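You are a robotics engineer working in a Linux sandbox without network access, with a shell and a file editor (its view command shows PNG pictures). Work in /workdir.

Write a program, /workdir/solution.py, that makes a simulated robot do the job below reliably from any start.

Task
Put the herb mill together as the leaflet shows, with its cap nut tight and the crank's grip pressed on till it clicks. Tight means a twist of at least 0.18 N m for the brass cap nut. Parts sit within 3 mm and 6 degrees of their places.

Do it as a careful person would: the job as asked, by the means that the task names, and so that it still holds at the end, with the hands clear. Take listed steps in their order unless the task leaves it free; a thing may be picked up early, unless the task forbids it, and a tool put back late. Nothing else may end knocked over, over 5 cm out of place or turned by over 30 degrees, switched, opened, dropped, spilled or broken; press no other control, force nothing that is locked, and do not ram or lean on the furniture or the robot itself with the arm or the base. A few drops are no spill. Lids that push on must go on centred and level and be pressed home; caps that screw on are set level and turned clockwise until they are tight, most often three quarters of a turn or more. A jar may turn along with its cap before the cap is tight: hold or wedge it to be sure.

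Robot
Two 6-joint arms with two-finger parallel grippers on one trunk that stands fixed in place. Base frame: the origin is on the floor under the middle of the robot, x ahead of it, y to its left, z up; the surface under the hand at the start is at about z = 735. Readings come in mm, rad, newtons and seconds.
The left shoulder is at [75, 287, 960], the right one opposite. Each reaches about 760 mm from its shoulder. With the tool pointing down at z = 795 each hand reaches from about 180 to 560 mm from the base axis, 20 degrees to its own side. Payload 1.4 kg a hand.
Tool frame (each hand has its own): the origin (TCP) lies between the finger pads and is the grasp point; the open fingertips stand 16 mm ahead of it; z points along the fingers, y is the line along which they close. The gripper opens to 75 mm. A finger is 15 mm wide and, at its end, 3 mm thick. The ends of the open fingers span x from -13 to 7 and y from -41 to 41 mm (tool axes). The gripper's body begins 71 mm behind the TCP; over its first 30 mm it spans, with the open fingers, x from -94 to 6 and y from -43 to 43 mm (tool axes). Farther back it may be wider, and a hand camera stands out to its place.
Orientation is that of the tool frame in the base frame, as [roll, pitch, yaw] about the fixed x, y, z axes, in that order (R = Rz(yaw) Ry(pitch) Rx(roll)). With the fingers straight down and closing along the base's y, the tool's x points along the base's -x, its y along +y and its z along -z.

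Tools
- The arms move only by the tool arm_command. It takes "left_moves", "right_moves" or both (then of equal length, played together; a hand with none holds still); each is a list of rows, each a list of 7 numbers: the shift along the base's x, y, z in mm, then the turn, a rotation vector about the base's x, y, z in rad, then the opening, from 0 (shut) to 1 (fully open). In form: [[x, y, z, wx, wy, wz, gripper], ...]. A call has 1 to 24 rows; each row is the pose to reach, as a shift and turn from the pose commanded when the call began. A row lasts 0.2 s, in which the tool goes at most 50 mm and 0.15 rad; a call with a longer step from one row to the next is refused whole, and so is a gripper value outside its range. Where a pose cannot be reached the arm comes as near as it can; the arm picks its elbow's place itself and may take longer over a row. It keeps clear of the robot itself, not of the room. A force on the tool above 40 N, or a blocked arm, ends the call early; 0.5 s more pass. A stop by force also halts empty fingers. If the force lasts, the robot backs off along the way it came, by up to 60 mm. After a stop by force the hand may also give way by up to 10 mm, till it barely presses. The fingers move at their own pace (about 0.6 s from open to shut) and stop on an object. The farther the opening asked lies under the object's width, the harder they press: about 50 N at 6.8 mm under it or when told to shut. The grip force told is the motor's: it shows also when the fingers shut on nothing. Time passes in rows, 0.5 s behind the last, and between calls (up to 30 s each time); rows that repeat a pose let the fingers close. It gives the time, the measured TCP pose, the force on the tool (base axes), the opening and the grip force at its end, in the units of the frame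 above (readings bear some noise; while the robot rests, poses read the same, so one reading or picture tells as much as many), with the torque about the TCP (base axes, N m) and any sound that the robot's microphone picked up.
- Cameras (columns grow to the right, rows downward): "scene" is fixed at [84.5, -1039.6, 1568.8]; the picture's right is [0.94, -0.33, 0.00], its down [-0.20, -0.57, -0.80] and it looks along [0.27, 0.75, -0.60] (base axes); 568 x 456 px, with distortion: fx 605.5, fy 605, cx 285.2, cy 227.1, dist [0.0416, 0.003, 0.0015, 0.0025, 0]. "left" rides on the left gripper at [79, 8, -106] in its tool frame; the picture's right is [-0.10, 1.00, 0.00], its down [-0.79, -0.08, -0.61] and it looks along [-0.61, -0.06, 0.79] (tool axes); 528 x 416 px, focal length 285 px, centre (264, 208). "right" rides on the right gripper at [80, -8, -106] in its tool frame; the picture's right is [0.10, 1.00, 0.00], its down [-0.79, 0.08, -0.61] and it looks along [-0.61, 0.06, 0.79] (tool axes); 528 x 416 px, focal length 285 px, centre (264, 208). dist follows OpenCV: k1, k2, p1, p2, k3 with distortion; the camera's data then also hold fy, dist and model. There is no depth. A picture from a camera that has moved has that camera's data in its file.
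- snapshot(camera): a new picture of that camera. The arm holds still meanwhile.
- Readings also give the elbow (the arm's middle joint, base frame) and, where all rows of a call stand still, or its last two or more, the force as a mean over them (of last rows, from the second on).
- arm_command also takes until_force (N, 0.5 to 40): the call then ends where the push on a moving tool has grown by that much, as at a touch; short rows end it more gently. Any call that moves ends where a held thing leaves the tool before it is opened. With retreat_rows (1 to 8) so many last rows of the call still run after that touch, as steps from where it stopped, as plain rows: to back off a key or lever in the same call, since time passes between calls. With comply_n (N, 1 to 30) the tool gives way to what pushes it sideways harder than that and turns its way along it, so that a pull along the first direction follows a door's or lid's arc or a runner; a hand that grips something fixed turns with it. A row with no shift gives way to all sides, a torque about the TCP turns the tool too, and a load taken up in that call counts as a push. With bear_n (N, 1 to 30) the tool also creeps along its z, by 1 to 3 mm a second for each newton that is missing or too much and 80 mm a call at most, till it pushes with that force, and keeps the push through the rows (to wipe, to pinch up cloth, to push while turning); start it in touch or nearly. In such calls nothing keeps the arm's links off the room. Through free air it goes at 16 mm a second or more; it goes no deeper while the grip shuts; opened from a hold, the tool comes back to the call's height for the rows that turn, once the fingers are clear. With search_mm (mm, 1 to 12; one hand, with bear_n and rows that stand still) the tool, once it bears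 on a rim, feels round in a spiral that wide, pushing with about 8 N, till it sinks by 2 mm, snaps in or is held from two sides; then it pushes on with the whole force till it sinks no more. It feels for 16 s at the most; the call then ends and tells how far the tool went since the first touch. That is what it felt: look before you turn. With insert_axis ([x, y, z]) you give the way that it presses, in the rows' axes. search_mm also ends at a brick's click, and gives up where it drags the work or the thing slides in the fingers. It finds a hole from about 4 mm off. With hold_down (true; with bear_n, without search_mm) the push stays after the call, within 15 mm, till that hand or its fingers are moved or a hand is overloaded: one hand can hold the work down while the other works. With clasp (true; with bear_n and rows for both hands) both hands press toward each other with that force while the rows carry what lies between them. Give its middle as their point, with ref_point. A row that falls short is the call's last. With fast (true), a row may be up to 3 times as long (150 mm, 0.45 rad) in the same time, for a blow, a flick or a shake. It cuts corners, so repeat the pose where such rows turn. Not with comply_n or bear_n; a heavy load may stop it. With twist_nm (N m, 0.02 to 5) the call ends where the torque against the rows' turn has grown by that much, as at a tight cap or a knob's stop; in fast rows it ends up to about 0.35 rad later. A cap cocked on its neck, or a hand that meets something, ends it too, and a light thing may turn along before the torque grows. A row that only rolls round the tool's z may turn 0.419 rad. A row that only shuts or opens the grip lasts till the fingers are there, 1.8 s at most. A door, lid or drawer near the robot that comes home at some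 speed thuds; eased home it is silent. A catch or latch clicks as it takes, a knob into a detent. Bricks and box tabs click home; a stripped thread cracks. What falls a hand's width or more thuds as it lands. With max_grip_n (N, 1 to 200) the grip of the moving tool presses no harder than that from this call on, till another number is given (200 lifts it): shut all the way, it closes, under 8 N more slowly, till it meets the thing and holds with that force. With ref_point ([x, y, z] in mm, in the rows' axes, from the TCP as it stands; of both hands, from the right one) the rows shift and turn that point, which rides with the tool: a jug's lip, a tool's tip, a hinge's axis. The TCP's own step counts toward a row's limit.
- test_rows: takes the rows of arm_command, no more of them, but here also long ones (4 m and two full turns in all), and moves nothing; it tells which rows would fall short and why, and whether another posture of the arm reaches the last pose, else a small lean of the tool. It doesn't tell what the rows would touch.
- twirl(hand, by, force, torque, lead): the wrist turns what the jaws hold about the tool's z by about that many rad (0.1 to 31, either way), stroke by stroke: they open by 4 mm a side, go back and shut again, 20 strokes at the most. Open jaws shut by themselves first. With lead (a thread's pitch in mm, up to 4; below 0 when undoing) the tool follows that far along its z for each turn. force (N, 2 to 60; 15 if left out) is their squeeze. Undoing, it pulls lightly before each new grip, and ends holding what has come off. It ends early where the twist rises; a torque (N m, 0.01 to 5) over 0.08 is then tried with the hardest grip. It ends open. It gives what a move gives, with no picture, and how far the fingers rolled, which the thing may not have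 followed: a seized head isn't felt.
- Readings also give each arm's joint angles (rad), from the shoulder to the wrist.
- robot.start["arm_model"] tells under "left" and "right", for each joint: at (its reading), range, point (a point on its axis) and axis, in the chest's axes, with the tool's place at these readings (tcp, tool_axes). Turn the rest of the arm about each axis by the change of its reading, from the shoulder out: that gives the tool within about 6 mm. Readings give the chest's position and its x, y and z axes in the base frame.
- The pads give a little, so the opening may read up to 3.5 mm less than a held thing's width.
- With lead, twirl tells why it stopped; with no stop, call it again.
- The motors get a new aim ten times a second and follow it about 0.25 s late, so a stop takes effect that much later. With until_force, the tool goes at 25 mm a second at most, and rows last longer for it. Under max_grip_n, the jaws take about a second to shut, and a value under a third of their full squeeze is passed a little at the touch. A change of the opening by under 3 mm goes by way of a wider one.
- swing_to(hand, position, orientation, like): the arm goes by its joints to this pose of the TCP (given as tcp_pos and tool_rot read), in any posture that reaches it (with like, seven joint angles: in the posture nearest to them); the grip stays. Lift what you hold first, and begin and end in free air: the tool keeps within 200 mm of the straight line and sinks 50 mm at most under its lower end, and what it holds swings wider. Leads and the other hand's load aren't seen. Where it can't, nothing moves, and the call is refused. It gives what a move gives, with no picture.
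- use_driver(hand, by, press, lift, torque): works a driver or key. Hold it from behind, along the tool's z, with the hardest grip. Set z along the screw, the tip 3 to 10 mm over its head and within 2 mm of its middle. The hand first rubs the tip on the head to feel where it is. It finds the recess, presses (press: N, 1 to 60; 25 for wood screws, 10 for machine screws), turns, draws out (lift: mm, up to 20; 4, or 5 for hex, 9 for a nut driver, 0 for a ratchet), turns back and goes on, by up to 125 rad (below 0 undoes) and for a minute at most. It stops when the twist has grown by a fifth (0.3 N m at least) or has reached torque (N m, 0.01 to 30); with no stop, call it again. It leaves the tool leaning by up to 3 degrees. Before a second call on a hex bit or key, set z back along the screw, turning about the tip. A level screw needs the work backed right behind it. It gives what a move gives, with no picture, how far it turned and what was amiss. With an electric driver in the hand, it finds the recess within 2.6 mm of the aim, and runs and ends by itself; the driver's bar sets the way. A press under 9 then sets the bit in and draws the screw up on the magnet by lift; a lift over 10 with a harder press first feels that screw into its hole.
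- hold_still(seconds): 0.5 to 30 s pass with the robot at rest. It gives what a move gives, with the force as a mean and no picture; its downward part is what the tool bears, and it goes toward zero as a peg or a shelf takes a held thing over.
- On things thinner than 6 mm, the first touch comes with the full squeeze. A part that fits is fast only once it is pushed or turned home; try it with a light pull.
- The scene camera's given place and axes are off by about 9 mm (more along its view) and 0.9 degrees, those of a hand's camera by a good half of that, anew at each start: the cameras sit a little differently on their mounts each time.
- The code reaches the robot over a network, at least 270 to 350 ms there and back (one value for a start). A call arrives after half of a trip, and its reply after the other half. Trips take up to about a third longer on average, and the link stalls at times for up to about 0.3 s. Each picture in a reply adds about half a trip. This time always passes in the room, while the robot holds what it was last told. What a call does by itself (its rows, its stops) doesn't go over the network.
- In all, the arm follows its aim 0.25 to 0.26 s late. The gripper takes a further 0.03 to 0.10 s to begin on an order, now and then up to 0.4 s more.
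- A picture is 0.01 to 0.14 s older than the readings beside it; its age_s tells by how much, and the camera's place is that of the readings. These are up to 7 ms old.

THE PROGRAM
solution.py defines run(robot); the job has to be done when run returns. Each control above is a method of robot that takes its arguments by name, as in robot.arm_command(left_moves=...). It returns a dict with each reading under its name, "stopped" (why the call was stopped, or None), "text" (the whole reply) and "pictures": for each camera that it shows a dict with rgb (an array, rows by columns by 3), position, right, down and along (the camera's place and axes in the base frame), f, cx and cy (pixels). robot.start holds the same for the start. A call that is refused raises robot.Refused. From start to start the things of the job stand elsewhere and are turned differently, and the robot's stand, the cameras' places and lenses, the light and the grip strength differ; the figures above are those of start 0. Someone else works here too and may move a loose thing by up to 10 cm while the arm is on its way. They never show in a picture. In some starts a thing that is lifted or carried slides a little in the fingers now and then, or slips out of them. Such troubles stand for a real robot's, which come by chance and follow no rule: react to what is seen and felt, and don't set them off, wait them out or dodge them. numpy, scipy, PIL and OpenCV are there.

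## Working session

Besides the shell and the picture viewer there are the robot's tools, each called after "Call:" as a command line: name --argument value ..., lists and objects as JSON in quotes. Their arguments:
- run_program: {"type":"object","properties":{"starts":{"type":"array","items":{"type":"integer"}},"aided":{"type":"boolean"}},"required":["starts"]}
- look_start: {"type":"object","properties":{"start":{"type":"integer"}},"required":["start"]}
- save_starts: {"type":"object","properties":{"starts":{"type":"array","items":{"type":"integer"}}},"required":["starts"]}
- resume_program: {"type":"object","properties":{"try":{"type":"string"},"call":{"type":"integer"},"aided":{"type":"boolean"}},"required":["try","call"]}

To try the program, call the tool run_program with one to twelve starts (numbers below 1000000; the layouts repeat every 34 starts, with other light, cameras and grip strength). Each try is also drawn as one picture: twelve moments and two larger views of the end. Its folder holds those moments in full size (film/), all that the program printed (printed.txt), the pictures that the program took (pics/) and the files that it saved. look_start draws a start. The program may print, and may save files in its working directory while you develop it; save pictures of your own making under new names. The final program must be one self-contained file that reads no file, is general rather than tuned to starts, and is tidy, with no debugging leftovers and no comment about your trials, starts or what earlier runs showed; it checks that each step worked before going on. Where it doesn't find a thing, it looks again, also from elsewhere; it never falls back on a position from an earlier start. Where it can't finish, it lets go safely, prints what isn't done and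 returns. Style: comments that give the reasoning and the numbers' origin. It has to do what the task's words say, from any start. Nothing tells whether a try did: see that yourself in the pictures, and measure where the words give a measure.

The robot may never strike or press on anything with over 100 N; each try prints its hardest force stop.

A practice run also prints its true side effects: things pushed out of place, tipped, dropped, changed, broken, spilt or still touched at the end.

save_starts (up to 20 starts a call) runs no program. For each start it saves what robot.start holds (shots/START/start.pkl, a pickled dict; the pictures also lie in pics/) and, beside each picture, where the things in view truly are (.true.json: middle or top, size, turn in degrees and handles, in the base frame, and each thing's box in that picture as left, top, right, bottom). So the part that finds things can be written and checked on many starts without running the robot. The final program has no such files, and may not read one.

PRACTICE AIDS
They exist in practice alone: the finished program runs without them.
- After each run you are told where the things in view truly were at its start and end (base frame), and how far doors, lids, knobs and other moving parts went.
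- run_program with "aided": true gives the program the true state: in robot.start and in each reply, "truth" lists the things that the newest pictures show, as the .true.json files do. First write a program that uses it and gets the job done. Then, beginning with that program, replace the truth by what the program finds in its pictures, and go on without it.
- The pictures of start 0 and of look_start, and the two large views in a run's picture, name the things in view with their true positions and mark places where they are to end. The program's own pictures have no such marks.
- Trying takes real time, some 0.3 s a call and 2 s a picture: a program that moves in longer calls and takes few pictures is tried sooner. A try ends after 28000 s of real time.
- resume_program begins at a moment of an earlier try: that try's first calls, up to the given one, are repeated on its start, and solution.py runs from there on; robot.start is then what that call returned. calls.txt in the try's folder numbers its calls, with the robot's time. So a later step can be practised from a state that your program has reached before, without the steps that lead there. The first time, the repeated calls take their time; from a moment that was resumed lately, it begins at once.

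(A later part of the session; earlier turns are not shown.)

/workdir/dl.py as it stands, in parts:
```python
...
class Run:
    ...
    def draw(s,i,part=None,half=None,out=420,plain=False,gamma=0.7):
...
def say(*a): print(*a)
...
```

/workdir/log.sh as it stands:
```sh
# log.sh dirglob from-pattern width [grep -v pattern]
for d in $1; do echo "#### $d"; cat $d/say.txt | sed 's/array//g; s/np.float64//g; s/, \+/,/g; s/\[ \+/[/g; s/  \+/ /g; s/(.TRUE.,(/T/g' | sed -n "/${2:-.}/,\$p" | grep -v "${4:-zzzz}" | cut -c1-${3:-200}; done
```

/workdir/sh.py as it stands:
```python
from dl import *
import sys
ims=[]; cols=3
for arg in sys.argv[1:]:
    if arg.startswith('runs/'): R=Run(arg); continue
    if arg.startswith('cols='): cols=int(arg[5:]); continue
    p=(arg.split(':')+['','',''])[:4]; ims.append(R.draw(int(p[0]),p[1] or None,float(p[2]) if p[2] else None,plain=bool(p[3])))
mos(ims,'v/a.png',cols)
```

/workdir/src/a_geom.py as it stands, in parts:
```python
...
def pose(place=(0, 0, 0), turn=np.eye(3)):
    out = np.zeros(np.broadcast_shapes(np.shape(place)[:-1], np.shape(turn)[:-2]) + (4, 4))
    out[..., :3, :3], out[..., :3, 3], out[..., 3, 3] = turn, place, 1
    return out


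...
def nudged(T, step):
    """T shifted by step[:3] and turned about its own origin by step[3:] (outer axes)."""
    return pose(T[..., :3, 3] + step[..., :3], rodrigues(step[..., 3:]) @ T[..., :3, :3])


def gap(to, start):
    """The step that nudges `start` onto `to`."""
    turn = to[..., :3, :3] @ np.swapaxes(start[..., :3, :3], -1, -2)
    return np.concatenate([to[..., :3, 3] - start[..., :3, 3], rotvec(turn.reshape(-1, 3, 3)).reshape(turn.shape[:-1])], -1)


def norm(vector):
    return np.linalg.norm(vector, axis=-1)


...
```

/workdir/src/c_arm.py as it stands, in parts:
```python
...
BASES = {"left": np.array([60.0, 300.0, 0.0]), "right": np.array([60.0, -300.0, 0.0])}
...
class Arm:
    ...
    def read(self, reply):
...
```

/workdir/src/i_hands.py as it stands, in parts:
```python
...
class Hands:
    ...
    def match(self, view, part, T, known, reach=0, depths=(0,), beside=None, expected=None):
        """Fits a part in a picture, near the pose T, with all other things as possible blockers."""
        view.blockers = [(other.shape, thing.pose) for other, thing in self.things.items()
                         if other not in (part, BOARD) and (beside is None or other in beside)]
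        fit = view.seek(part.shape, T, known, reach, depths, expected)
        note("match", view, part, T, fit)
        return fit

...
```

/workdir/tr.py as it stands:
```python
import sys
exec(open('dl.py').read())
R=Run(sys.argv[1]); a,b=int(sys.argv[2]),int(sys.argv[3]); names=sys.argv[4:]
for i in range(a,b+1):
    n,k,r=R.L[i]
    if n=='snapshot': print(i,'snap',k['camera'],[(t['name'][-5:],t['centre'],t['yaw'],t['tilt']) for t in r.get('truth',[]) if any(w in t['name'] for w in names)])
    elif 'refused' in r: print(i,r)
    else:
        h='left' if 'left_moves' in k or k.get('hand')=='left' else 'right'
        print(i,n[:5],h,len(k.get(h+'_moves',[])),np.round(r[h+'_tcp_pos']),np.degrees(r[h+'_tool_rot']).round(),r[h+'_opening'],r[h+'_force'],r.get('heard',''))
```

View /workdir/v/a.png

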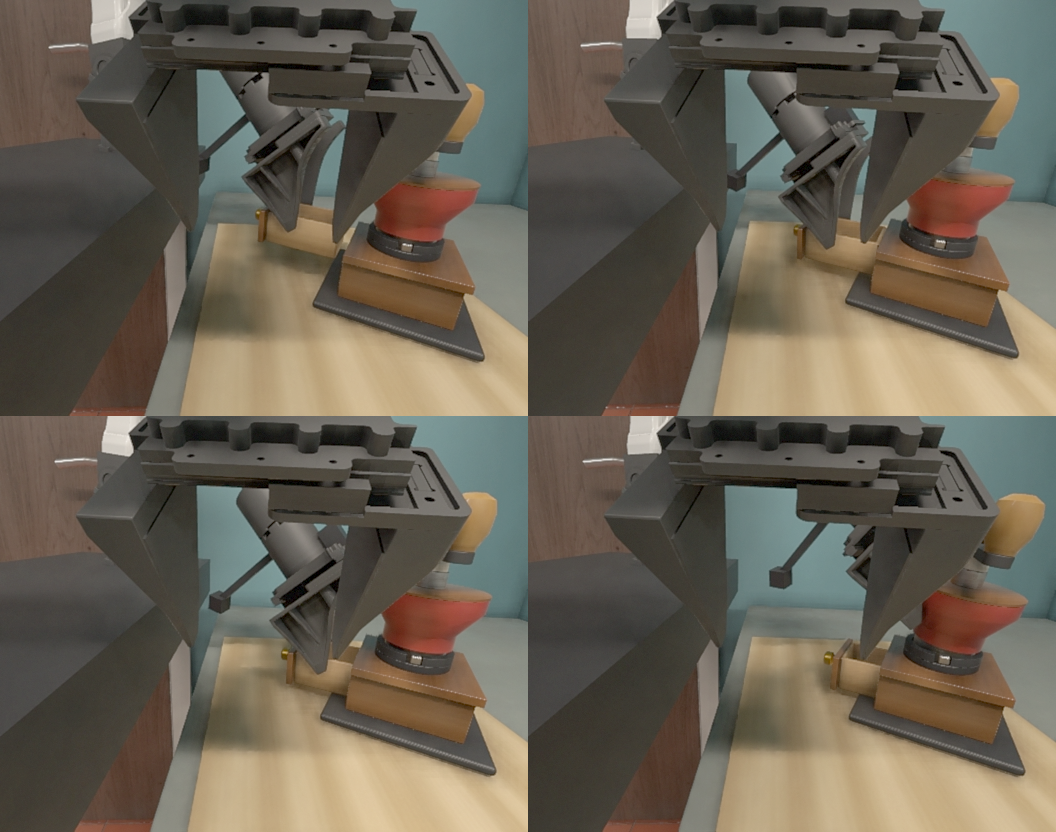

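```bash
cd /workdir; for s in 11 19 22; do grep -B6 -A8 REFUSED runs/040_start$s/say.txt | grep -v crept | sed 's/array//g; s/  \+/ /g' | cut -c1-170 | head -12; done; python3 tr.py runs/040_start11 688 693
```

```text
[650] pressed [ 0.4 -0.1 0.3 -0. -0.7 0. ] [-0.1 1.1 2.5] {'rank': 80, 'body': 68, ' nut': 51} ('TRUE', ([-0.4, 1.4, 6.2]), 153.0, 1)
[655] sits? brass cap nut 0.85 -0.13 [-0. 0.3 -0.1 -0.1 1.3 0. ] ('TRUE', ([0. , 0. , 6.2]), 153.0, 1)
[661] holder off by [-2.3 0.5 -0.1 -0.4 -1. -0.4] 140
[670] stroke 139 5.91 0.10 25.70 16.80 ('TRUE', ([-1.7, 3.2, 6.2]), 14.0, 2) ('TRUE', ([32.7, 1.9, -3.5]), -2.0, 12)
[680] stroke 139 5.53 0.11 25.60 17.00 ('TRUE', ([-1.8, 0.9, 5.2]), -125.0, 1) ('TRUE', ([33.1, 0.5, -4.5]), -1.0, 13)
[690] stroke 139 5.14 0.09 25.70 16.70 ('TRUE', ([-0.4, 1.4, 5.2]), 94.0, 1) ('TRUE', ([34. , 0. , -4.5]), -1.0, 13)
[693] REFUSED arm_command row 2 steps farther than a row can; nothing moved
[693] Error GAVE UP _command(**{self.hand + "_moves": rows}, **options))
 ~~~~~~~~~~~~~~~~~~~~~~^^^^^^^^^^^^^^^^^^^^^^^^^^^^^^^^^^^^^^^^^^^
 File "solution.py", line 1967, in call
 try: r = getattr(s.r, name)(**k)
 ~~~~~~~~~~~~~~~~~~^^^^^
[837] stroke 139 4.75 0.09 25.40 17.40 ('TRUE', ([ 0.7, -0.7, 4.2]), 134.0, 0) ('TRUE', ([35.3, -0.6, -4.5]), 0.0, 14)
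[847] stroke 139 4.36 0.10 25.60 17.20 ('TRUE', ([ 0.7, -0.7, 4.2]), -6.0, 0) ('TRUE', ([35.3, -0.6, -4.5]), 0.0, 14)
[857] stroke 139 3.97 0.11 25.70 17.40 ('TRUE', ([ 0.7, -0.7, 4.2]), -143.0, 0) ('TRUE', ([34.7, 0.1, -4.5]), 0.0, 13)
[867] stroke 139 3.59 0.11 25.20 17.50 ('TRUE', ([-0. , -1.4, 3.2]), 78.0, 1) ('TRUE', ([34.7, 0.1, -4.5]), 0.0, 13)
[877] stroke 139 3.20 0.11 25.90 17.30 ('TRUE', ([-0.7, -0.7, 3.2]), -61.0, 1) ('TRUE', ([34.7, 0.1, -3.5]), 0.0, 11)
[885] REFUSED arm_command row 2 steps farther than a row can; nothing moved
[885] Error GAVE UP _command(**{self.hand + "_moves": rows}, **options))
 ~~~~~~~~~~~~~~~~~~~~~~^^^^^^^^^^^^^^^^^^^^^^^^^^^^^^^^^^^^^^^^^^^
 File "solution.py", line 1967, in call
 try: r = getattr(s.r, name)(**k)
 ~~~~~~~~~~~~~~~~~~^^^^^
[490] aim [ 0.3 0.2 16.1 2. -0.6] 0.48 {'rank': 81, 'body': 87, ' nut': 74} ('TRUE', ([ 0.7, 2.1, 22.2]), 73.0, 1)
[494] pressed [ 0.5 1. 0.9 1.8 -0.9 0. ] [-0.1 2.1 4.8] {'rank': 75, 'body': 84, ' nut': 80} ('TRUE', ([-0.7, 2.1, 6.2]), 73.0, 1)
[499] sits? brass cap nut 0.85 0.43 [ 0. 0.6 0.4 3.9 1.2 -0. ] ('TRUE', ([0.7, 2.1, 6.2]), 73.0, 1)
[506] holder off by [10. -2.9 2.4 -0.1 -0.4 0. ] 140
[515] stroke 139 5.91 0.09 25.60 16.80 ('TRUE', ([-5. , 4.9, 6.2]), -67.0, 3) ('TRUE', ([29.7, 1.9, -1.5]), -4.0, 10)
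[525] stroke 139 5.53 0.07 25.60 17.10 ('TRUE', ([-3.6, 2.1, 5.2]), 151.0, 2) ('TRUE', ([31.1, -0.9, -3.5]), -4.0, 12)
[533] REFUSED arm_command row 2 steps farther than a row can; nothing moved
[533] Error GAVE UP _command(**{self.hand + "_moves": rows}, **options))
 ~~~~~~~~~~~~~~~~~~~~~~^^^^^^^^^^^^^^^^^^^^^^^^^^^^^^^^^^^^^^^^^^^
 File "solution.py", line 1967, in call
 try: r = getattr(s.r, name)(**k)
 ~~~~~~~~~~~~~~~~~~^^^^^
688 arm_c left 20 [442. 188. 941.] [180.  -0.  98.] 25.7 [8.4, -1.5, 3.9] 
689 arm_c left 1 [442. 188. 941.] [180.  -0.  98.] 25.7 [6.1, -1.0, 3.3] 
690 snap left []
691 arm_c left 2 [442. 189. 941.] [-180.   -0.   98.] 39.8 [0.8, 0.8, -0.3] 
692 arm_c right 2 [380. 164. 916.] [ 171.   82. -161.] 35.8 [-1.5, 0.2, -0.4] 
693 {'refused': 'row 2 steps farther than a row can; nothing moved'}
```

```bash
cd /workdir; sh log.sh runs/040_start13 'cal' 150 'crept' | head -20; python3 tr.py runs/040_start13 94 103 body; python3 - <<'EOF'
exec(open('dl.py').read())
R=Run('runs/040_start13')
for i in (97,98,99,100,101):
    r=R.L[i][2]
    if 'text' in r: print(i,r.get('right_joint angles'),r['right_moment'],[k for k in r if 'stopped' in k],r['stopped'])
print(R.L[98][2]['text'][:900])
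EOF
```

```text
#### runs/040_start13
[56] cal 10 [1.5 2. 3.3 2.2 2.5 2.3 1.5 1.4 1.6 4. ]
[56] station [400. 150. 744.] ['brass screen']
[56] == brass screen left lean 20 final True 2.15 [572.9 96. 744. ]
[58] found off by [6.4 -3.6 -0. 0. 0.1 -0. ]
[69] picked [-1.2 0.5 1.2 0.3 0.3 0. ] 16.20 0.9057971 [0. 0.2 0.1]
[77] == mill body right lean 40 final False 11.49 [433.5 136. 744. ]
[80] found off by [-1.4 -0.6 -2.1 -0.2 0.4 -0.4]
[98] !! arm_command stopped in row 10 (right hand): the arm was blocked; the commanded pose is now the measured one ['stopped in row 10 (right hand): 
[99] picked [0.9 0.3 -0.8 0.2 -0.1 0.2] 7.50 0.34758762 [0. 0. 0.]
[101] !! arm_command stopped in row 16 (right hand): the arm was blocked; the commanded pose is now the measured one ['stopped in row 16 (right hand):
[101] TROUBLE the arm was stopped on its way
[103] !! arm_command stopped in row 7 (right hand): the arm was blocked; the commanded pose is now the measured one ['stopped in row 7 (right hand): t
[103] w(arm)
 ~~~~~~~~~~~~~^^^^^
 File "solution.py",line 1920,in withdraw
 self.put_aside(arm)
 ~~~~~~~~~~~~~~^^^^^
 File "solution.py",line 1350,in put_aside
 self.set_down(arm,stops[(cost + norm(gap(tools,arm.tool)[:,3:])).argmin()])
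94 arm_c right 10 [ 629. -114.  832.] [ 177.   37. -173.] 23.8 [4.9, 1.4, -1.2] 
95 arm_c right 8 [ 626. -115.  828.] [ 177.   36. -173.] 23.8 [-6.0, -1.6, 0.9] 
96 snap right [(' body', [628.0, -119.0, 784.0], 28.0, 5)]
97 arm_c right 2 [ 626. -115.  828.] [ 177.   36. -173.] 7.6 [-5.6, -1.8, 1.7] 
98 arm_c right 10 [ 602. -123.  831.] [ 179.   29. -172.] 7.5 [-7.4, -3.4, -6.3] 
99 snap right [(' body', [603.0, -129.0, 785.0], 27.0, 3)]
100 swing right 0 [ 602. -124.  830.] [ 178.   29. -173.] 7.6 [-1.8, -0.5, 0.8] 
101 arm_c right 16 [404. 131. 838.] [ 179.   35. -168.] 7.8 [-1.4, -1.7, -3.4] 
102 swing right 0 [404. 131. 836.] [ 178.   34. -169.] 7.7 [-1.3, -2.9, -0.5] 
103 arm_c right 7 [402. 130. 837.] [ 179.   35. -168.] 7.9 [-3.7, -4.7, -2.5] 
97 [0.323, 1.0, 0.0, 1.028, 0.48, 1.637, 0.157] [0.07, 0.03, 0.04] ['stopped'] None
98 [0.321, 1.009, 0.0, 0.951, 0.681, 1.635, 0.164] [0.31, -0.05, -0.01] ['stopped', 'stopped in row 10 (right hand)'] stopped in row 10 (right hand): the arm was blocked; the commanded pose is now the measured oneTraceback (most recent call last):
  File "<stdin>", line 5, in <module>
KeyError: 'right_moment'
```

```bash
cd /workdir; cat > lag.py <<'EOF'
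import sys,re
exec(open('dl.py').read())
for d in sys.argv[1:]:
    R=Run(d); S=open(R.d+'/say.txt').read().split('\n')
    i0=[int(re.match(r'\[(\d+)',l)[1]) for l in S if '== mill' in l][0]; i1=([int(re.match(r'\[(\d+)',l)[1]) for l in S if '] mill [' in l]+[len(R.L)-1])[0]
    print(d,[l.split('body')[1][:16] for l in S if '== mill' in l])
    C={}
    for i,(n,k,r) in enumerate(R.L[:i1+1]):
        if 'left_opening' not in r: continue
        P={h:pose(r[h+'_tcp_pos'],Rotation.from_euler('xyz',r[h+'_tool_rot']).as_matrix()) for h in BASES}
        if n=='start': C=P; continue
        h='left' if 'left_moves' in k or k.get('hand')=='left' else 'right'
        if n=='swing_to': C[h]=pose(k['position'],Rotation.from_euler('xyz',k['orientation']).as_matrix()); continue
        rows=np.array(k[h+'_moves']); m=re.match(r'stopped in row (\d+)',str(r['stopped'])); row=rows[int(m[1])-1 if m else -1]
        C[h]=nudged(C[h],row[:6]); g=gap(C[h],P[h])
        if i>i0 and 5<r[h+'_opening']<10: print('  ',i,len(rows),P[h][:3,3].round(),'lag',g[:3].round(),int(norm(g[:3])),int(np.degrees(norm(g[3:]))),r[h+'_force'][2],'STOP' if m else '')
        if m: C[h]=P[h]
EOF
python3 lag.py runs/040_start13 runs/040_start20 runs/040_start5 runs/040_start17 runs/040_start15 runs/040_start11 runs/040_start22
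```

```text
runs/040_start13 [' right lean 40 f']
   97 2 [ 626. -115.  828.] lag [-0.  0. -6.] 6 0 1.7 
   98 10 [ 602. -123.  831.] lag [ 64.  21. 152.] 166 25 -6.3 STOP
   101 16 [404. 131. 838.] lag [ 45.  39. 135.] 147 23 -3.4 STOP
   103 7 [402. 130. 837.] lag [ 50.  44. 147.] 161 25 -2.5 STOP
runs/040_start20 [' right lean 50 f']
   147 2 [628. -18. 834.] lag [-0. -2. -8.] 7 0 1.3 
   148 10 [614. -26. 836.] lag [ 51.  25. 185.] 193 26 -3.3 STOP
   151 18 [409. 132. 840.] lag [ 24.  57. 156.] 167 27 -2.8 STOP
   153 8 [409. 129. 839.] lag [ 26.  52. 144.] 155 24 -0.4 STOP
runs/040_start5 [' right lean 30 f', ' left lean 0 fin']
   103 2 [543. -40. 832.] lag [ 0.  0. -6.] 5 0 -1.3 
   104 10 [542. -42. 863.] lag [ 35.  20. 102.] 110 16 -16.6 
   106 11 [422. 107. 871.] lag [30. 28. 77.] 87 13 -15.5 
   108 7 [429. 111. 864.] lag [30. 26. 70.] 80 13 -11.0 
   109 16 [429. 109. 840.] lag [32. 28. 59.] 72 13 -5.3 
   110 7 [427. 109. 837.] lag [7. 3. 4.] 8 1 -0.3 
   123 2 [433. 102. 827.] lag [-3.  1. -5.] 5 0 1.6 
   124 10 [431. 102. 851.] lag [ 16. -15.  56.] 60 8 -16.9 
   126 20 [390. 134. 871.] lag [-1. -4. 38.] 38 3 -13.6 
   127 12 [405. 149. 856.] lag [ 5. -2. 27.] 27 2 -12.9 
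   129 7 [404. 145. 846.] lag [ 5. -1. 25.] 25 2 -12.4 
   130 15 [405. 144. 826.] lag [ 6.  2. 14.] 15 2 -5.7 
   131 3 [405. 144. 826.] lag [ 0.  1. -2.] 2 0 0.6 
runs/040_start17 [' left lean 20 fi']
   122 2 [556. 136. 832.] lag [-1.  1. -7.] 6 0 2.8 
   123 10 [556. 138. 862.] lag [ 30. -12.  81.] 87 12 -16.6 
   125 11 [402. 150. 863.] lag [ 23. -17.  43.] 51 9 -13.7 
   127 6 [401. 149. 854.] lag [ 22. -15.  31.] 40 7 -13.2 
   128 15 [402. 149. 832.] lag [ 23. -15.  21.] 34 6 -7.4 
   129 4 [401. 150. 831.] lag [ 0. -2.  2.] 2 0 -0.6 
runs/040_start15 [' left lean 30 fi']
   121 2 [511. -17. 829.] lag [-1.  2. -7.] 6 0 1.9 
   122 10 [507. -14. 857.] lag [ 33. -25. 101.] 109 15 -15.8 
   124 17 [402. 148. 863.] lag [ 14. -16.  30.] 36 7 -11.7 
   126 7 [398. 143. 849.] lag [ 14. -19.  30.] 38 7 -12.1 
   127 14 [400. 144. 829.] lag [ 16. -18.  21.] 31 7 -7.1 
   128 4 [399. 145. 828.] lag [-1. -4.  2.] 4 1 -0.1 
runs/040_start11 [' left lean 30 fi']
   117 2 [ 386. -168.  831.] lag [-1.  2. -8.] 8 0 1.6 
   118 10 [ 384. -167.  867.] lag [ 24. -31. 103.] 110 16 -14.8 
   120 20 [446. 201. 860.] lag [ 11. -14.  32.] 36 6 -10.7 
   121 1 [446. 201. 860.] lag [ 11. -14.  32.] 36 6 -12.7 
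   123 7 [442. 194. 849.] lag [ 10. -18.  31.] 37 6 -12.2 
   124 14 [441. 192. 835.] lag [ 14. -11.  15.] 23 5 -2.5 
   125 3 [440. 192. 835.] lag [ 0. -6.  3.] 6 1 -0.9 
runs/040_start22 [' left lean 0 fin']
   102 2 [441.  40. 828.] lag [-0.  1. -5.] 4 0 1.0 
   103 10 [442.  39. 860.] lag [22. -7. 64.] 68 9 -16.6 
   105 20 [414. 126. 906.] lag [ 1.  6. 42.] 42 4 -12.8 
   106 14 [405. 146. 866.] lag [ 3. -3. 25.] 24 2 -11.2 
   108 7 [402. 147. 851.] lag [ 3. -4. 24.] 24 2 -12.1 
   109 14 [404. 146. 830.] lag [ 1. -4. 16.] 16 1 -6.3 
   110 3 [405. 146. 828.] lag [-2. -0.  1.] 1 0 -1.3 
```

```bash
cd /workdir; cat > mv.py <<'EOF'
# when did a thing move?  mv.py run name [threshold]
import sys
exec(open('dl.py').read())
for d in sys.argv[3:]:
    R=Run(d); last=None; out=[]
    for i,(n,k,r) in enumerate(R.L):
        for t in r.get('truth',[]):
            if sys.argv[1] in t['name']:
                if last is None or norm(np.subtract(t['centre'],last))>float(sys.argv[2]): out.append(f"{j if last is not None else ''}-{i}:{[int(x) for x in t['centre']]}t{t['tilt']}".replace(' ','')); last=t['centre']
                j=i
    print(d[-8:],' '.join(out[:12]))
EOF
python3 mv.py board 4 runs/040_start{11,22,19,15,12,5}; python3 mv.py screen 4 runs/040_start15;  sh log.sh runs/040_start15 '^\[56' 140 'crept' | head -24
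```

```text
_start11 -0:[361,-134,745]t0 793-794:[365,-150,745]t0 794-795:[368,-162,745]t0
_start22 -0:[361,16,745]t0 532-534:[390,-98,745]t0
_start19 -0:[405,34,745]t0 963-964:[407,30,745]t0 964-965:[413,21,745]t0
_start15 -0:[454,-18,745]t0 275-276:[457,-21,745]t0 278-279:[471,-36,745]t0
_start12 -0:[422,57,745]t0 912-913:[425,61,745]t0 932-933:[428,64,745]t0 1117-1118:[435,60,745]t0 1124-1125:[441,49,745]t0 1125-1126:[443,44,745]t0 1128-1129:[451,30,745]t0
0_start5 -0:[411,-34,745]t0
_start15 -0:[660,64,742]t0 132-133:[726,105,742]t0 133-134:[732,109,742]t0
#### runs/040_start15
```

```bash
cd /workdir; sh log.sh runs/040_start16 '== crank' 150 'crept\|stroke\|!!' | head -64 | cut -c1-130 | awk 'NR<14 || NR>30'; sh log.sh runs/040_start5 '== crank' 150 'crept\|stroke\|!!' | head -16
```

```text
#### runs/040_start16
[386] == crank right lean 0 final False 15.00 [351. -94. 744.]
[390] found off by [13.3 7.8 -0.5 0. 0.9 0.7]
[390] == crank right lean 0 final False 16.50 [351. -94. 744.]
[392] found off by [12.7 8.2 -0.6 -0.2 0.9 0.6]
[392] == crank right lean 0 final False 17.20 [396.3 -48.6 744. ]
[395] found off by [14.6 9.8 -1.4 -2. -0.7 0.7]
[395] == crank right lean 0 final False 17.32 [396.3 -48.6 744. ]
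[397] found off by [15.6 8.9 -2.9 -1.2 -0.4 0.7]
[397] == crank right lean 0 final False 18.04 [351. -94. 744.]
[399] found off by [12.9 7.8 -0.5 -0. 0.9 0.7]
[399] == crank right lean 0 final False 18.41 [396.3 -48.6 744. ]
[401] found off by [15. 9.5 -2.2 -1.9 -0.6 0.7]
[468] square 0 7.00
[470] == crank right lean 30 final False 22.31 [408.5 -60.8 744. ]
[473] found off by [18.8 7.4 -6. 1.1 -0.8 2.9]
[473] == crank right lean 30 final False 22.48 [351. -94. 744.]
[475] found off by [15.4 4.9 -4.3 -1.1 -0.5 0.5]
[475] == crank right lean 0 final False 22.64 [351. -94. 744.]
[477] found off by [11.9 8.3 -0.5 0.1 1.1 0.6]
[477] == crank right lean 0 final False 22.81 [396.3 -48.6 744. ]
[479] found off by [13.9 9.9 -2.3 -1.5 -0.3 0.7]
[479] == crank right lean 0 final False 23.64 [396.3 -48.6 744. ]
[481] found off by [13.7 9. -1.2 -1.8 -1. 0.9]
[481] == crank right lean 0 final False 23.91 [396.3 -48.6 744. ]
[483] found off by [13.1 8. -0.7 -0.2 -0.2 1. ]
[483] TROUBLE the crank does not sit well in the fingers
[487] LOST {'name': 'crank','centre': [411.0,-420.0,757.0],'size': [90.0,24.0,26.0],'yaw': -118.0,'tilt': 0,'foot_top_z': [744.0,7
[499] square 0 7.20
[501] == crank right lean 0 final False 24.15 [351. -94. 744.]
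[505] found off by [12.1 8.2 -0.6 0.1 1. 0.7]
[505] == crank right lean 0 final False 24.35 [396.3 -48.6 744. ]
[508] found off by [12. 6.9 -1.1 -0.2 -0.7 0.8]
[520] picked [0.3 0.1 -0.4 0.4 0.3 -0.2] 6.90 0.6989778 [-0.1 -0.4 -0.3]
[527] == crank left lean 0 final True 3.21 [410.1 139.7 904.7]
[531] found off by [-4.8 -2.7 -0.2 -0.8 -0.6 -0.4]
[549] picked [-0. 1.4 -1.8 0.5 1.5 0.1] 22.90 0.8371744 [0.1 0.1 0.3]
[558] aim [1.2 0.9 12.8 1.1 -0.7] 1.38 {'body': 97,'rank': 78} T[33.2,0.5,13.5]),-3.0,1)
[561] aim [0.1 1.1 13.5 0.9 -0.3] 0.39 {'body': 95,'rank': 77} T[32.6,-0.3,13.5]),-3.0,1)
[565] pressed [-0.3 -0.1 1.9 1.2 -0.1 -0. ] [2.5 -2. 2.7] {'body': 96,'rank': 77} T[31.9,-2.4,0.5]),-6.0,2)
[570] sits? crank 0.89 1.25 [0.5 0. 1.3 1.6 0.8 0.2] T[35.4,-1.6,-4.5]),-2.0,14)
[570] == brass cap nut left lean 40 final True 4.11 [409.9 137.8 921.1]
[574] found off by [-0.9 9.5 -1.2 -0.6 -0. 0. ]
[601] picked [0.7 -0.3 0.4 -0.6 -0.8 0.5] 25.80 0.8015267 [-0.3 0.3 0.2]
[610] aim [-0.2 -1.5 16.5 -1.3 -1.1] 0.71 {'rank': 90,'body': 81,' nut': 74} T[-0.7,0.7,21.2]),177.0,2)
[618] aim [0.3 -0.4 15.8 -0.3 -1.1] 0.50 {'rank': 92,'body': 81,' nut': 71} T[-1.4,-0. ,20.2]),177.0,2)
[622] pressed [2. -0.1 7.9 -2.4 -2.3 0. ] [0.7 -2.8 4.4] {'rank': 75,'body': 81,' nut': 70} T[-3.6,2. ,12.2]),177.0,3)
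#### runs/040_start5
[474] == crank right lean 0 final False 17.43 [463. -92.8 744. ]
[477] found off by [-0.8 -2.3 -5.2 -6.6 -0.6 -0.7]
[503] TROUBLE the fingers missed the crank
[507] LOST {'name': 'crank','centre': [336.0,-308.0,762.0],'size': [90.0,24.0,26.0],'yaw': -39.0,'tilt': 8,'foot_top_z': [744.0,780.0]}
[527] square 0 7.30
[529] == crank right lean 0 final False 18.62 [463. -92.8 744. ]
[532] found off by [-0.9 -4.2 -3.8 -4.8 -0.5 -1.7]
[553] picked [-5.3 1. -7.2 -3.9 2.2 -0.8] 23.20 0.85584176 [-0.5 0.1 -0.4]
[561] == crank left lean 30 final True 5.47 [408.8 137.1 910.7]
[565] found off by [3.6 -2.3 2.2 0.9 1.2 0.2]
[574] picked [0.2 -0.1 -0.6 -0.4 0.3 0.1] 22.80 0.65008354 [-0. -0. 0.1]
[584] aim [0.4 -0.2 14.2 0.7 1.5] 1.00 {'body': 92,'rank': 88} T[32.5,-2. ,14.5]),-3.0,2)
[589] aim [0.1 0.2 13.6 0.6 1.7] 0.43 {'body': 91,'rank': 88} T[31.8,-1.3,13.5]),-3.0,2)
[593] pressed [-2.1 -0.2 1.7 -0.1 1.4 0. ] [-3. 1.1 5.9] {'body': 90,'rank': 86} T[30.4,1.6,1.5]),1.0,2)
[598] sits? crank 0.90 -1.21 [-0.5 1.1 -1.2 1.1 0.3 0.2] T[36.1,1.5,-5.5]),1.0,15)
```

```bash
cd /workdir; sh log.sh runs/040_start7 '== crank' 150 'crept\|stroke\|!!' | head -14; python3 mv.py crank 6 runs/040_start7 | cut -c1-400; sh log.sh runs/040_start11 '== crank' 150 'crept\|stroke\|!!' | head -14;  sh log.sh runs/040_start7 '== hopper lid' 130 'crept\|stroke\|!!' | grep -v aim | head -16; sh log.sh runs/040_start19 '== hopper lid' 130 'crept\|stroke\|!!' | head -12
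```

```text
#### runs/040_start7
[750] == crank right lean 0 final False 15.60 [297.8 -99.6 744. ]
[753] found off by [-5.5 -8.3 -0.2 -2.9 0.8 -0.4]
[767] picked [-0.7 1.4 -0.4 0.9 -0.5 0.1] 22.90 0.85538775 [-0. -0.1 0.1]
[775] == crank left lean 0 final True 3.80 [392. 120.6 906.9]
[779] found off by [3. -7.9 2.8 2.1 -2.7 0.5]
[802] picked [-0.4 2.7 -5.5 -1.2 1.7 -0. ] 23.10 0.81310374 [-0. 0. 0.]
[809] == crank left lean 0 final True 3.77 [392. 120.6 906.9]
[811] found off by [1.7 2. 4. 0. -1.4 0.9]
[828] picked [-0.3 0.3 -1.7 0.2 -0.2 -0.5] 22.90 0.84683466 [-0. 0.1 0.1]
[829] TROUBLE the crank slipped out of the fingers
[834] LOST {'name': 'crank','centre': [278.0,-78.0,749.0],'size': [90.0,24.0,26.0],'yaw': 38.0,'tilt': 167,'foot_top_z': [726.0,772.0]}
[850] square 0 7.10
[852] Error GAVE UP 11,in put_crank
0_start7 -0:[282,-456,757]t0 0-0:[276,-360,762]t0 0-1:[282,-456,757]t0 1-1:[276,-360,762]t0 1-2:[282,-456,757]t0 2-2:[276,-360,762]t0 2-3:[282,-456,757]t0 3-3:[276,-360,762]t0 3-4:[282,-456,757]t0 4-4:[276,-360,762]t0 4-5:[282,-456,757]t0 5-5:[276,-360,762]t0
#### runs/040_start11
[456] == crank right lean 0 final False 15.20 [354.3 -20.6 744. ]
[459] found off by [-1.8 -9. 0.5 0.5 3.1 0.1]
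[470] picked [0.3 0.5 -2.1 0. -2.7 -0.7] 22.60 0.9016085 [-0. -0.1 0. ]
[478] == crank left lean 10 final True 3.39 [439.1 189.6 905.5]
[481] found off by [0.8 -0.6 1.1 -2.2 1.4 -0.7]
[503] picked [-1.6 1.3 -6.3 0.3 0.8 0.1] 22.60 0.6210839 [0.1 0. -0. ]
[510] == crank left lean 10 final True 3.32 [439.1 189.6 905.5]
[512] found off by [-0.4 0.7 -0.9 0.7 1.2 -0.4]
[532] picked [0.1 -0.5 -1.4 1.7 -0.3 -0.4] 22.80 0.66426426 [0.2 -0.1 0. ]
[533] TROUBLE the crank slipped out of the fingers
[538] LOST {'name': 'crank','centre': [339.0,-8.0,757.0],'size': [90.0,24.0,26.0],'yaw': 147.0,'tilt': 0,'foot_top_z': [744.0,770.0]}
[546] square 0 7.10
[548] == crank left lean 10 final True 3.40 [439.6 189.6 905.2]
#### runs/040_start7
[323] == hopper lid right lean 30 final True 3.00 [391.7 119. 865. ]
[327] found off by [-3.3 -0.6 0. -1.3 -0.1 0. ]
[336] picked [-0.4 0.3 0.7 -0.3 0.3 0.3] 24.80 0.8767562 [0. -0.4 0.1]
[363] pressed [0.8 -0. 9.3 0.4 -3.4 0. ] [-1.2 -0.6 2.9] {'body': 92,'burr': 77,' lid': 75} T[0. ,0. ,9.8]),165.0,4)
[378] pressed [0.2 -0.3 7.3 -0.5 -3.3 -0. ] [-0.8 0.1 2.8] {'body': 93,'burr': 76,' lid': 74} T[0. ,0. ,8.8]),164.0,3)
[404] pressed [6.7 -1.9 27.4 -1.5 -4.2 0. ] [1.6 1.8 5.4] {'burr': 76,'body': 83,' lid': 72} T[-4.1,1.2,32.8]),160.0,7)
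[429] pressed [3. -1.5 23.2 -0.1 -1.1 0. ] [2.2 2.4 5.2] {'body': 91,'burr': 72,' lid': 75} T[-1.8,1.3,27.8]),160.0,7)
[452] pressed [2.6 -1.6 23.7 -0.4 -2.1 0. ] [-1.6 -2.1 1.7] {'body': 94,'burr': 74,' lid': 68} T[-1.8,1.3,28.8]),159.0,7)
[471] pressed [5.4 -1.8 23.3 -0.3 -0.5 -0. ] [1.1 0.1 3.6] {'burr': 72,'body': 84,' lid': 72} T[-3.2,1.7,28.8]),159.0,6)
[492] pressed [5.3 -1.3 25.5 -0.7 -1.2 0. ] [1.1 0.6 3.9] {'burr': 70,'body': 82,' lid': 76} T[-4.1,1.2,30.8]),161.0,7)
[510] pressed [7.2 -1.7 25.6 -0.3 -1.5 0. ] [2.2 3. 5.1] {'burr': 75,'body': 84,' lid': 69} T[-6.8,2.1,31.8]),161.0,6)
[510] TROUBLE the hopper lid does not go down to its seat
[522] LOST {'name': 'hopper lid','centre': [344.0,-123.0,756.0],'size': [95.0,95.0,25.0],'yaw': 53.0,'tilt': 0,'foot_top_z': [744.
[522] == hopper lid left lean 20 final True 2.00 [389.2 124.3 871.2]
[525] found off by [-0.3 -4.1 3.1 -0.2 1. -0. ]
#### runs/040_start19
[268] == hopper lid right lean 40 final True 4.00 [395.5 147.2 864.7]
[271] found off by [1.3 -0.7 -1.3 1.5 0.3 0. ]
[288] picked [0.6 0. -0.6 0.2 -0.4 0.1] 25.10 0.88641906 [-0.1 -0.1 -0.1]
[298] aim [2. 0.4 49.2 0.7 -0.3] 1.44 {'burr': 85,'body': 84,' lid': 76} T[-0.7,0.7,49.8]),167.0,2)
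[308] aim [-0.4 0.9 44.6 0.2 -0.8] 1.17 {'burr': 82,'body': 86,' lid': 76} T[0.7,-0.7,44.8]),167.0,2)
[312] aim [0.1 -0.3 43.9 -0.1 -1.2] 0.61 {'burr': 79,'body': 82,' lid': 73} T[0. ,0. ,44.8]),167.0,2)
[319] aim [-0.1 0.5 43.7 0.2 -1.6] 0.62 {'burr': 84,'body': 85,' lid': 73} T[0. ,0. ,44.8]),167.0,2)
[322] aim [1. 0.6 43.8 -0.1 -1.3] 0.90 {'burr': 80,'body': 86,' lid': 78} T[-1.4,0. ,44.8]),167.0,2)
[331] pressed [1.8 0.4 17.4 1.9 -1.9 -0. ] [0.4 2.7 5. ] {'body': 97,'burr': 92,' lid': 80} T[-3.5,0.8,17.8]),165.0,2)
[336] aim [4.5 0.7 45.7 -0.1 -0.2] 4.95 {'burr': 84,'body': 82,' lid': 79} T[-6.4,0.8,46.8]),166.0,1)
[339] aim [4.3 1.9 46.4 -0. 0.8] 4.71 {'burr': 80,'body': 84,' lid': 70} T[-3.5,-0.6,46.8]),166.0,1)
```

```bash
cd /workdir; python3 tr.py runs/040_start7 780 803 "zz" | cut -c1-100; python3 sh.py runs/040_start7 779:crank 783:crank 800:crank 802:crank 826:crank 828:crank;  sh log.sh runs/040_start19 '^\[339' 130 'crept\|stroke\|!!' | grep -v aim | head -10
```

```text
780 arm_c left 7 [ 300. -103.  793.] [-178.   -3.   31.] 39.7 [-1.1, 5.3, 0.6] 
781 snap left []
782 arm_c left 9 [ 301. -104.  768.] [-179.   -4.   31.] 39.7 [-0.9, 1.5, 1.6] 
783 snap left []
784 arm_c left 11 [ 300. -103.  767.] [-179.   -4.   31.] 39.7 [0.0, -2.0, -0.1] 
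785 arm_c left 11 [ 301. -104.  768.] [-179.   -4.   31.] 39.7 [-1.2, 1.9, 0.2] 
786 arm_c left 9 [ 301. -104.  768.] [-179.   -4.   31.] 39.7 [-0.5, 1.4, 0.2] 
787 arm_c left 10 [ 302. -107.  768.] [180.  -4.  31.] 39.7 [-0.4, 1.3, 1.0] 
788 arm_c left 7 [ 302. -105.  768.] [-180.   -4.   31.] 39.7 [-1.0, 1.7, 0.7] 
789 arm_c left 9 [ 301. -104.  764.] [-179.   -4.   31.] 39.7 [-0.9, 0.8, 1.8] 
790 arm_c left 8 [ 301. -104.  765.] [-179.   -4.   31.] 39.7 [-0.5, 2.0, -2.4] 
791 arm_c left 7 [ 302. -105.  765.] [-180.   -4.   31.] 39.7 [1.3, 0.0, -2.2] 
792 arm_c left 8 [ 301. -104.  764.] [-179.   -4.   31.] 39.7 [0.9, 0.2, -0.5] 
793 arm_c left 7 [ 300. -104.  763.] [-179.   -4.   31.] 39.7 [-2.0, 4.1, 1.9] 
794 arm_c left 8 [ 300. -104.  764.] [-179.   -4.   31.] 39.7 [0.8, -2.7, -2.7] 
795 arm_c left 7 [ 300. -104.  763.] [-179.   -4.   31.] 39.7 [0.2, 0.1, 3.6] 
796 arm_c left 8 [ 300. -105.  765.] [-179.   -4.   31.] 39.7 [0.5, -0.6, -1.6] 
797 arm_c left 7 [ 300. -105.  763.] [-179.   -4.   31.] 39.7 [-0.3, 1.0, 2.8] 
798 arm_c left 8 [ 301. -106.  767.] [-180.   -4.   31.] 39.7 [0.3, -1.0, -1.3] 
799 snap left []
800 arm_c left 2 [ 301. -106.  768.] [-180.   -4.   31.] 23.1 [2.3, -3.6, -0.2] 
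801 arm_c left 7 [ 301. -106.  789.] [-179.   -4.   31.] 23.1 [0.5, 0.3, -3.1] 
802 snap left []
803 arm_c left 5 [299. -92. 788.] [-178.   -2.   30.] 23.1 [3.0, -5.3, -2.0] 
#### runs/040_start19
[365] pressed [2.4 0.1 13.8 0.3 -0.7 -0. ] [-0.4 -0.3 3.4] {'body': 95,'burr': 89,' lid': 81} T[-1.4,1.4,13.8]),165.0,3)
[413] pressed [1.5 -0. 6.4 0. -1. 0. ] [0.5 1.1 4.8] {'body': 91,'burr': 89,' lid': 80} T[-2.2,-2.1,6.8]),166.0,1)
[431] pressed [1.4 -1.1 20. -1.3 -1.8 -0. ] [1.1 1.7 4.6] {'burr': 93,'body': 84,' lid': 78} T[-2.8,1.5,21.8]),163.0,5)
[459] pressed [3.3 -1.3 24.8 -0.4 -2. 0. ] [0.4 1.6 4.3] {'burr': 92,'body': 83,' lid': 69} T[-4.2,1.5,26.8]),163.0,5)
[486] pressed [1.7 -1.2 20.9 -1.2 -1.6 -0. ] [0.3 -0.2 5.4] {'burr': 96,'body': 83,' lid': 75} T[-2.1,0.7,22.8]),163.0,5)
[502] pressed [2.5 -1.3 23.3 -0.5 -1.4 0. ] [0.1 1.1 5.4] {'burr': 91,'body': 82,' lid': 70} T[-4.2,1.5,24.8]),165.0,5)
[540] pressed [2.6 -0.8 27.3 1.5 -2.6 0. ] [-0.1 0.9 2.9] {'burr': 94,'body': 82,' lid': 80} T[-5.8,-7. ,29.8]),165.0,3)
[540] TROUBLE the hopper lid does not go down to its seat
[552] LOST {'name': 'hopper lid','centre': [486.0,-53.0,756.0],'size': [95.0,95.0,25.0],'yaw': 28.0,'tilt': 0,'foot_top_z': [744.0Traceback (most recent call last):
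  File "/workdir/sh.py", line 7, in <module>
    p=(arg.split(':')+['','',''])[:4]; ims.append(R.draw(int(p[0]),p[1] or None,float(p[2]) if p[2] else None,plain=bool(p[3])))
                                                  ~~~~~~^^^^^^^^^^^^^^^^^^^^^^^^^^^^^^^^^^^^^^^^^^^^^^^^^^^^^^^^^^^^^^^^^^^^^^^
  File "/workdir/dl.py", line 44, in draw
    v=s.view(i); U=[]
  File "/workdir/dl.py", line 37, in view
    n,k,r=s.L[i]; h=k['camera']; st=s.L[0][2]
                    ~^^^^^^^^^^
KeyError: 'camera'
```

```bash
cd /workdir; python3 tr.py runs/040_start7 825 831 "zz" | cut -c1-120; python3 tr.py runs/040_start11 529 534 "zz" | cut -c1-120; python3 tr.py runs/040_start17 945 949 "zz" | cut -c1-120; python3 - <<'EOF'
exec(open('dl.py').read())
for s,i in ((7,829),(11,533),(17,948)):
    R=Run(f'runs/040_start{s}'); print(np.array(R.L[i][1]['left_moves'])[:10,:3].round().astype(int).tolist())
    print([(t['name'],t['centre'],t['tilt']) for j in range(i-4,i) for t in R.L[j][2].get('truth',[]) if t['name'] in ('crank','catch box') and R.L[j][0]=='snapshot'])
EOF
python3 sh.py runs/040_start7 799:crank 828:crank runs/040_start11 532:crank
```

```text
825 snap left []
826 arm_c left 2 [301. -88. 763.] [-180.   -2.   32.] 22.9 [-0.2, 2.7, 3.7] 
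827 arm_c left 7 [301. -86. 784.] [-180.   -2.   32.] 22.9 [0.3, -0.2, -3.6] 
828 snap left []
829 arm_c left 20 [302. -88. 971.] [173.  -2.  33.] 0.0 [-2.5, 3.3, 0.3] 
830 swing left 0 [302. -88. 971.] [173.  -2.  33.] 0.0 [0.9, -0.4, 0.1] 
831 arm_c left 2 [302. -88. 971.] [173.  -2.  33.] 36.0 [0.9, 0.1, 0.2] 
529 snap left []
530 arm_c left 2 [351. -18. 763.] [-179.    9.  150.] 22.8 [-0.7, 0.2, 2.5] 
531 arm_c left 7 [351. -18. 786.] [-179.    9.  150.] 22.8 [0.1, -0.3, -3.1] 
532 snap left []
533 arm_c left 20 [352. -16. 945.] [-179.    9.  150.] 0.0 [-0.3, 0.1, 0.6] 
534 swing left 0 [353. -16. 946.] [-179.    9.  150.] 0.0 [-0.3, -0.8, 0.4] 
945 arm_c left 7 [480. -30. 813.] [176. -16.  34.] 10.2 [-4.1, 5.2, -2.7] 
946 snap left []
947 arm_c left 20 [306. 240. 999.] [174. -18.  48.] 10.2 [2.6, -2.7, 2.6] 
948 arm_c left 9 [298. 251. 822.] [178. -18.  47.] 0.2 [-0.8, -0.2, -3.6] 
949 swing left 0 [298. 251. 821.] [178. -18.  47.] 0.2 [0.7, -1.4, -0.7] 
[[0, 0, 13], [-1, 1, 42], [-1, 2, 72], [-2, 3, 101], [-2, 4, 131], [-4, 4, 160], [-4, 5, 186], [4, 17, 187], [7, 28, 186], [8, 35, 185]]
[('crank', [326.0, -74.0, 757.0], 0), ('catch box', [222.0, -209.0, 763.0], 0), ('crank', [325.0, -73.0, 777.0], 0), ('catch box', [222.0, -209.0, 763.0], 0)]
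[[0, 0, 13], [-1, 1, 41], [-1, 1, 69], [-2, 2, 97], [-3, 3, 125], [-3, 4, 147], [-4, 4, 169], [6, 17, 176], [18, 32, 180], [29, 47, 186]]
[('crank', [324.0, 1.0, 757.0], 0), ('catch box', [228.0, -226.0, 763.0], 0), ('crank', [324.0, 1.0, 779.0], 0), ('catch box', [228.0, -226.0, 763.0], 0)]
[[0, 0, -32], [0, 0, -64], [-1, 1, -96], [-3, 2, -125], [-4, 3, -154], [-5, 3, -175], [-5, 4, -185], [-6, 4, -187], [-6, 4, -187]]
[('crank', [378.0, 130.0, 919.0], 2), ('catch box', [503.0, -46.0, 782.0], 1)]
```

View /workdir/v/a.png

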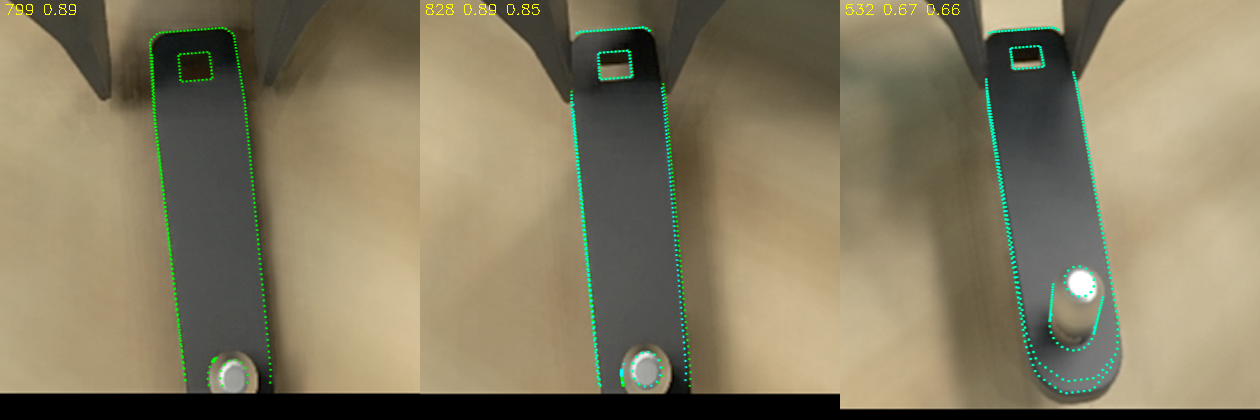

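```bash
cd /workdir; sh log.sh runs/040_start5 '== crank grip' 150 'crept\|stroke\|!!' | head -24 | grep -v aim;  sh log.sh runs/040_start17 '== crank grip' 150 'crept\|stroke' | head -9; grep -h "tight?" runs/040*/say.txt | sed 's/array//g; s/  \+/ /g' | cut -c1-200; python3 - <<'EOF'
exec(open('dl.py').read())
R=Run('runs/040_start5')
I=[i for i in range(925,1012) if R.L[i][0]=='snapshot' and R.L[i][1]['camera']=='left']
print(I)
mos([R.draw(i,'crank',90,plain=True) for i in (I[1],I[3],I[4],I[-4],I[-2],I[-1])],'v/a.png',3)
EOF
```

```text
#### runs/040_start5
[922] == crank grip right lean -30 final True 3.84 [356.9 84.2 917.2]
[926] found off by [-3.6 -3.3 -0.7 -0.7 0. -0. ]
[941] picked [0.6 0.4 -0.1 0.6 0.8 -0.1] 26.60 0.84931505 [-0. -0.2 -0. ]
[968] pressed [-4.3 1.4 3.8 -1.1 2.4 -0. ] [0.4 -0.4 4.2] {'body': 95,'rank': 87,'grip': 84} T[72.1,-1.3,2.6]),71.0,9)
[970] SLID [1.6 -3.4 -1.3 -5.2 -0.5 -2.5] 0.71824497 0.9726027 T[75.7,3.6,24.6]),71.0,7)
[995] pressed [-1.6 1.2 2.6 -2.3 1. 0. ] [3.5 1.1 2.4] {'body': 93,'rank': 92,'grip': 77} T[72.1,-2.7,2.6]),73.0,9)
[996] press 12 [4.4 1.2 3.3] T[72.8,-4.8,0.6]),71.0,9)
[997] press 18 [-1.4 -2.5 5.5] T[74.1,-9.1,-1.4]),71.0,8)
[998] press 24 [-1.3 -1.8 6. ] T[74.1,-10.5,-1.4]),71.0,8)
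[998] TROUBLE the grip does not click
[1010] sits? crank grip 0.50 inf [0. 0. 0. 0. 0. 0.] T[71.2,-13.3,0.6]),71.0,3)
[1012] LOST {'name': 'crank grip','centre': [347.0,98.0,931.0],'size': [28.0,28.0,35.0],'yaw': -63.0,'tilt': 3,'foot_top_z': [913.0,949.0]}
[1012] TROUBLE no hand can take the crank grip from where it lies to where it belongs
[1021] sits? crank grip 0.50 inf [0. 0. 0. 0. 0. 0.] T[71.2,-13.3,0.6]),71.0,3)
[1023] LOST {'name': 'crank grip','centre': [347.0,98.0,931.0],'size': [28.0,28.0,35.0],'yaw': -63.0,'tilt': 3,'foot_top_z': [913.0,949.0]}
#### runs/040_start17
[809] == crank grip left lean 30 final True 3.34 [345.7 108.5 913. ]
[813] found off by [-8.9 -7.7 1.3 -1.3 -0.4 0. ]
[828] picked [0. 0.9 -1. 1.6 0. 0.3] 25.80 0.95620435 [-0.2 0.4 -0. ]
[836] aim [-1.5 -0.4 24.4 0.6 2.1] 1.19 {'rank': 86,'body': 89,'grip': 89} T[70.7,-2.8,24.6]),-109.0,0)
[843] aim [-0.9 -0.5 22.9 1.4 2.3] 0.68 {'rank': 85,'body': 89,'grip': 86} T[70.7,-2.8,23.6]),-109.0,1)
[854] aim [-0. -0.4 21.2 1.4 2.2] 0.26 {'rank': 87,'body': 89,'grip': 94} T[70.7,-4.2,21.6]),-109.0,1)
[857] !! arm_command None ['heard: snap']
[859] pressed [-0.3 -0.9 -0. -0.4 0.3 0. ] [-0.1 0.7 5.4] {'rank': 81,'body': 89,'grip': 90} T[72.8,-0.7,-0.4]),-109.0,3)
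[1025] tight? [0.47, 0.81, 0.83] 0 {'body': 81, 'rank': 31} [ 0. -0. 0. 0. 0. 0.] ('TRUE', ([2.9, 1.3, 0.2]), -14.0, 2) ('TRUE', ([35.5, 3. , 0.5]), 3.0, 2)
[865] tight? [0.45, 0.37, 0.39] 0 {'body': 88, 'rank': 94} [ 0.1 -0.5 1.2 0.7 -0.9 0. ] ('TRUE', ([1.4, 0. , 0.2]), 65.0, 1) ('TRUE', ([34.1, -3.1, 1.5]), -5.0, 1)
[807] tight? [0.67, 0.83, 0.77] 0 {'body': 87, 'rank': 80} [ 0.7 -0.4 -0.2 -2. -1.2 -0. ] ('TRUE', ([1.4, 1.4, 0.2]), -173.0, 1) ('TRUE', ([34.6, -0.7, 1.5]), -4.0, 1)
[788] tight? [0.36, 0.73, 0.74] 0 {'body': 92, 'rank': 88} [-0.8 -0.1 1.4 -0.5 0.7 -0. ] ('TRUE', ([2.6, 1.5, 0.2]), 72.0, 2) ('TRUE', ([35.4, 0.2, 0.5]), -2.0, 2)
[920] tight? [0.21, 0.81, 0.9] 0 {'body': 96, 'rank': 93} [-0.1 -0.3 1.3 -1.6 0.4 -0. ] ('TRUE', ([3.5, 0.6, 0.2]), -137.0, 2) ('TRUE', ([36.1, 0.1, 0.5]), -2.0, 2)
[948, 951, 954, 959, 962, 968, 973, 976, 984, 990, 995, 1009]
```

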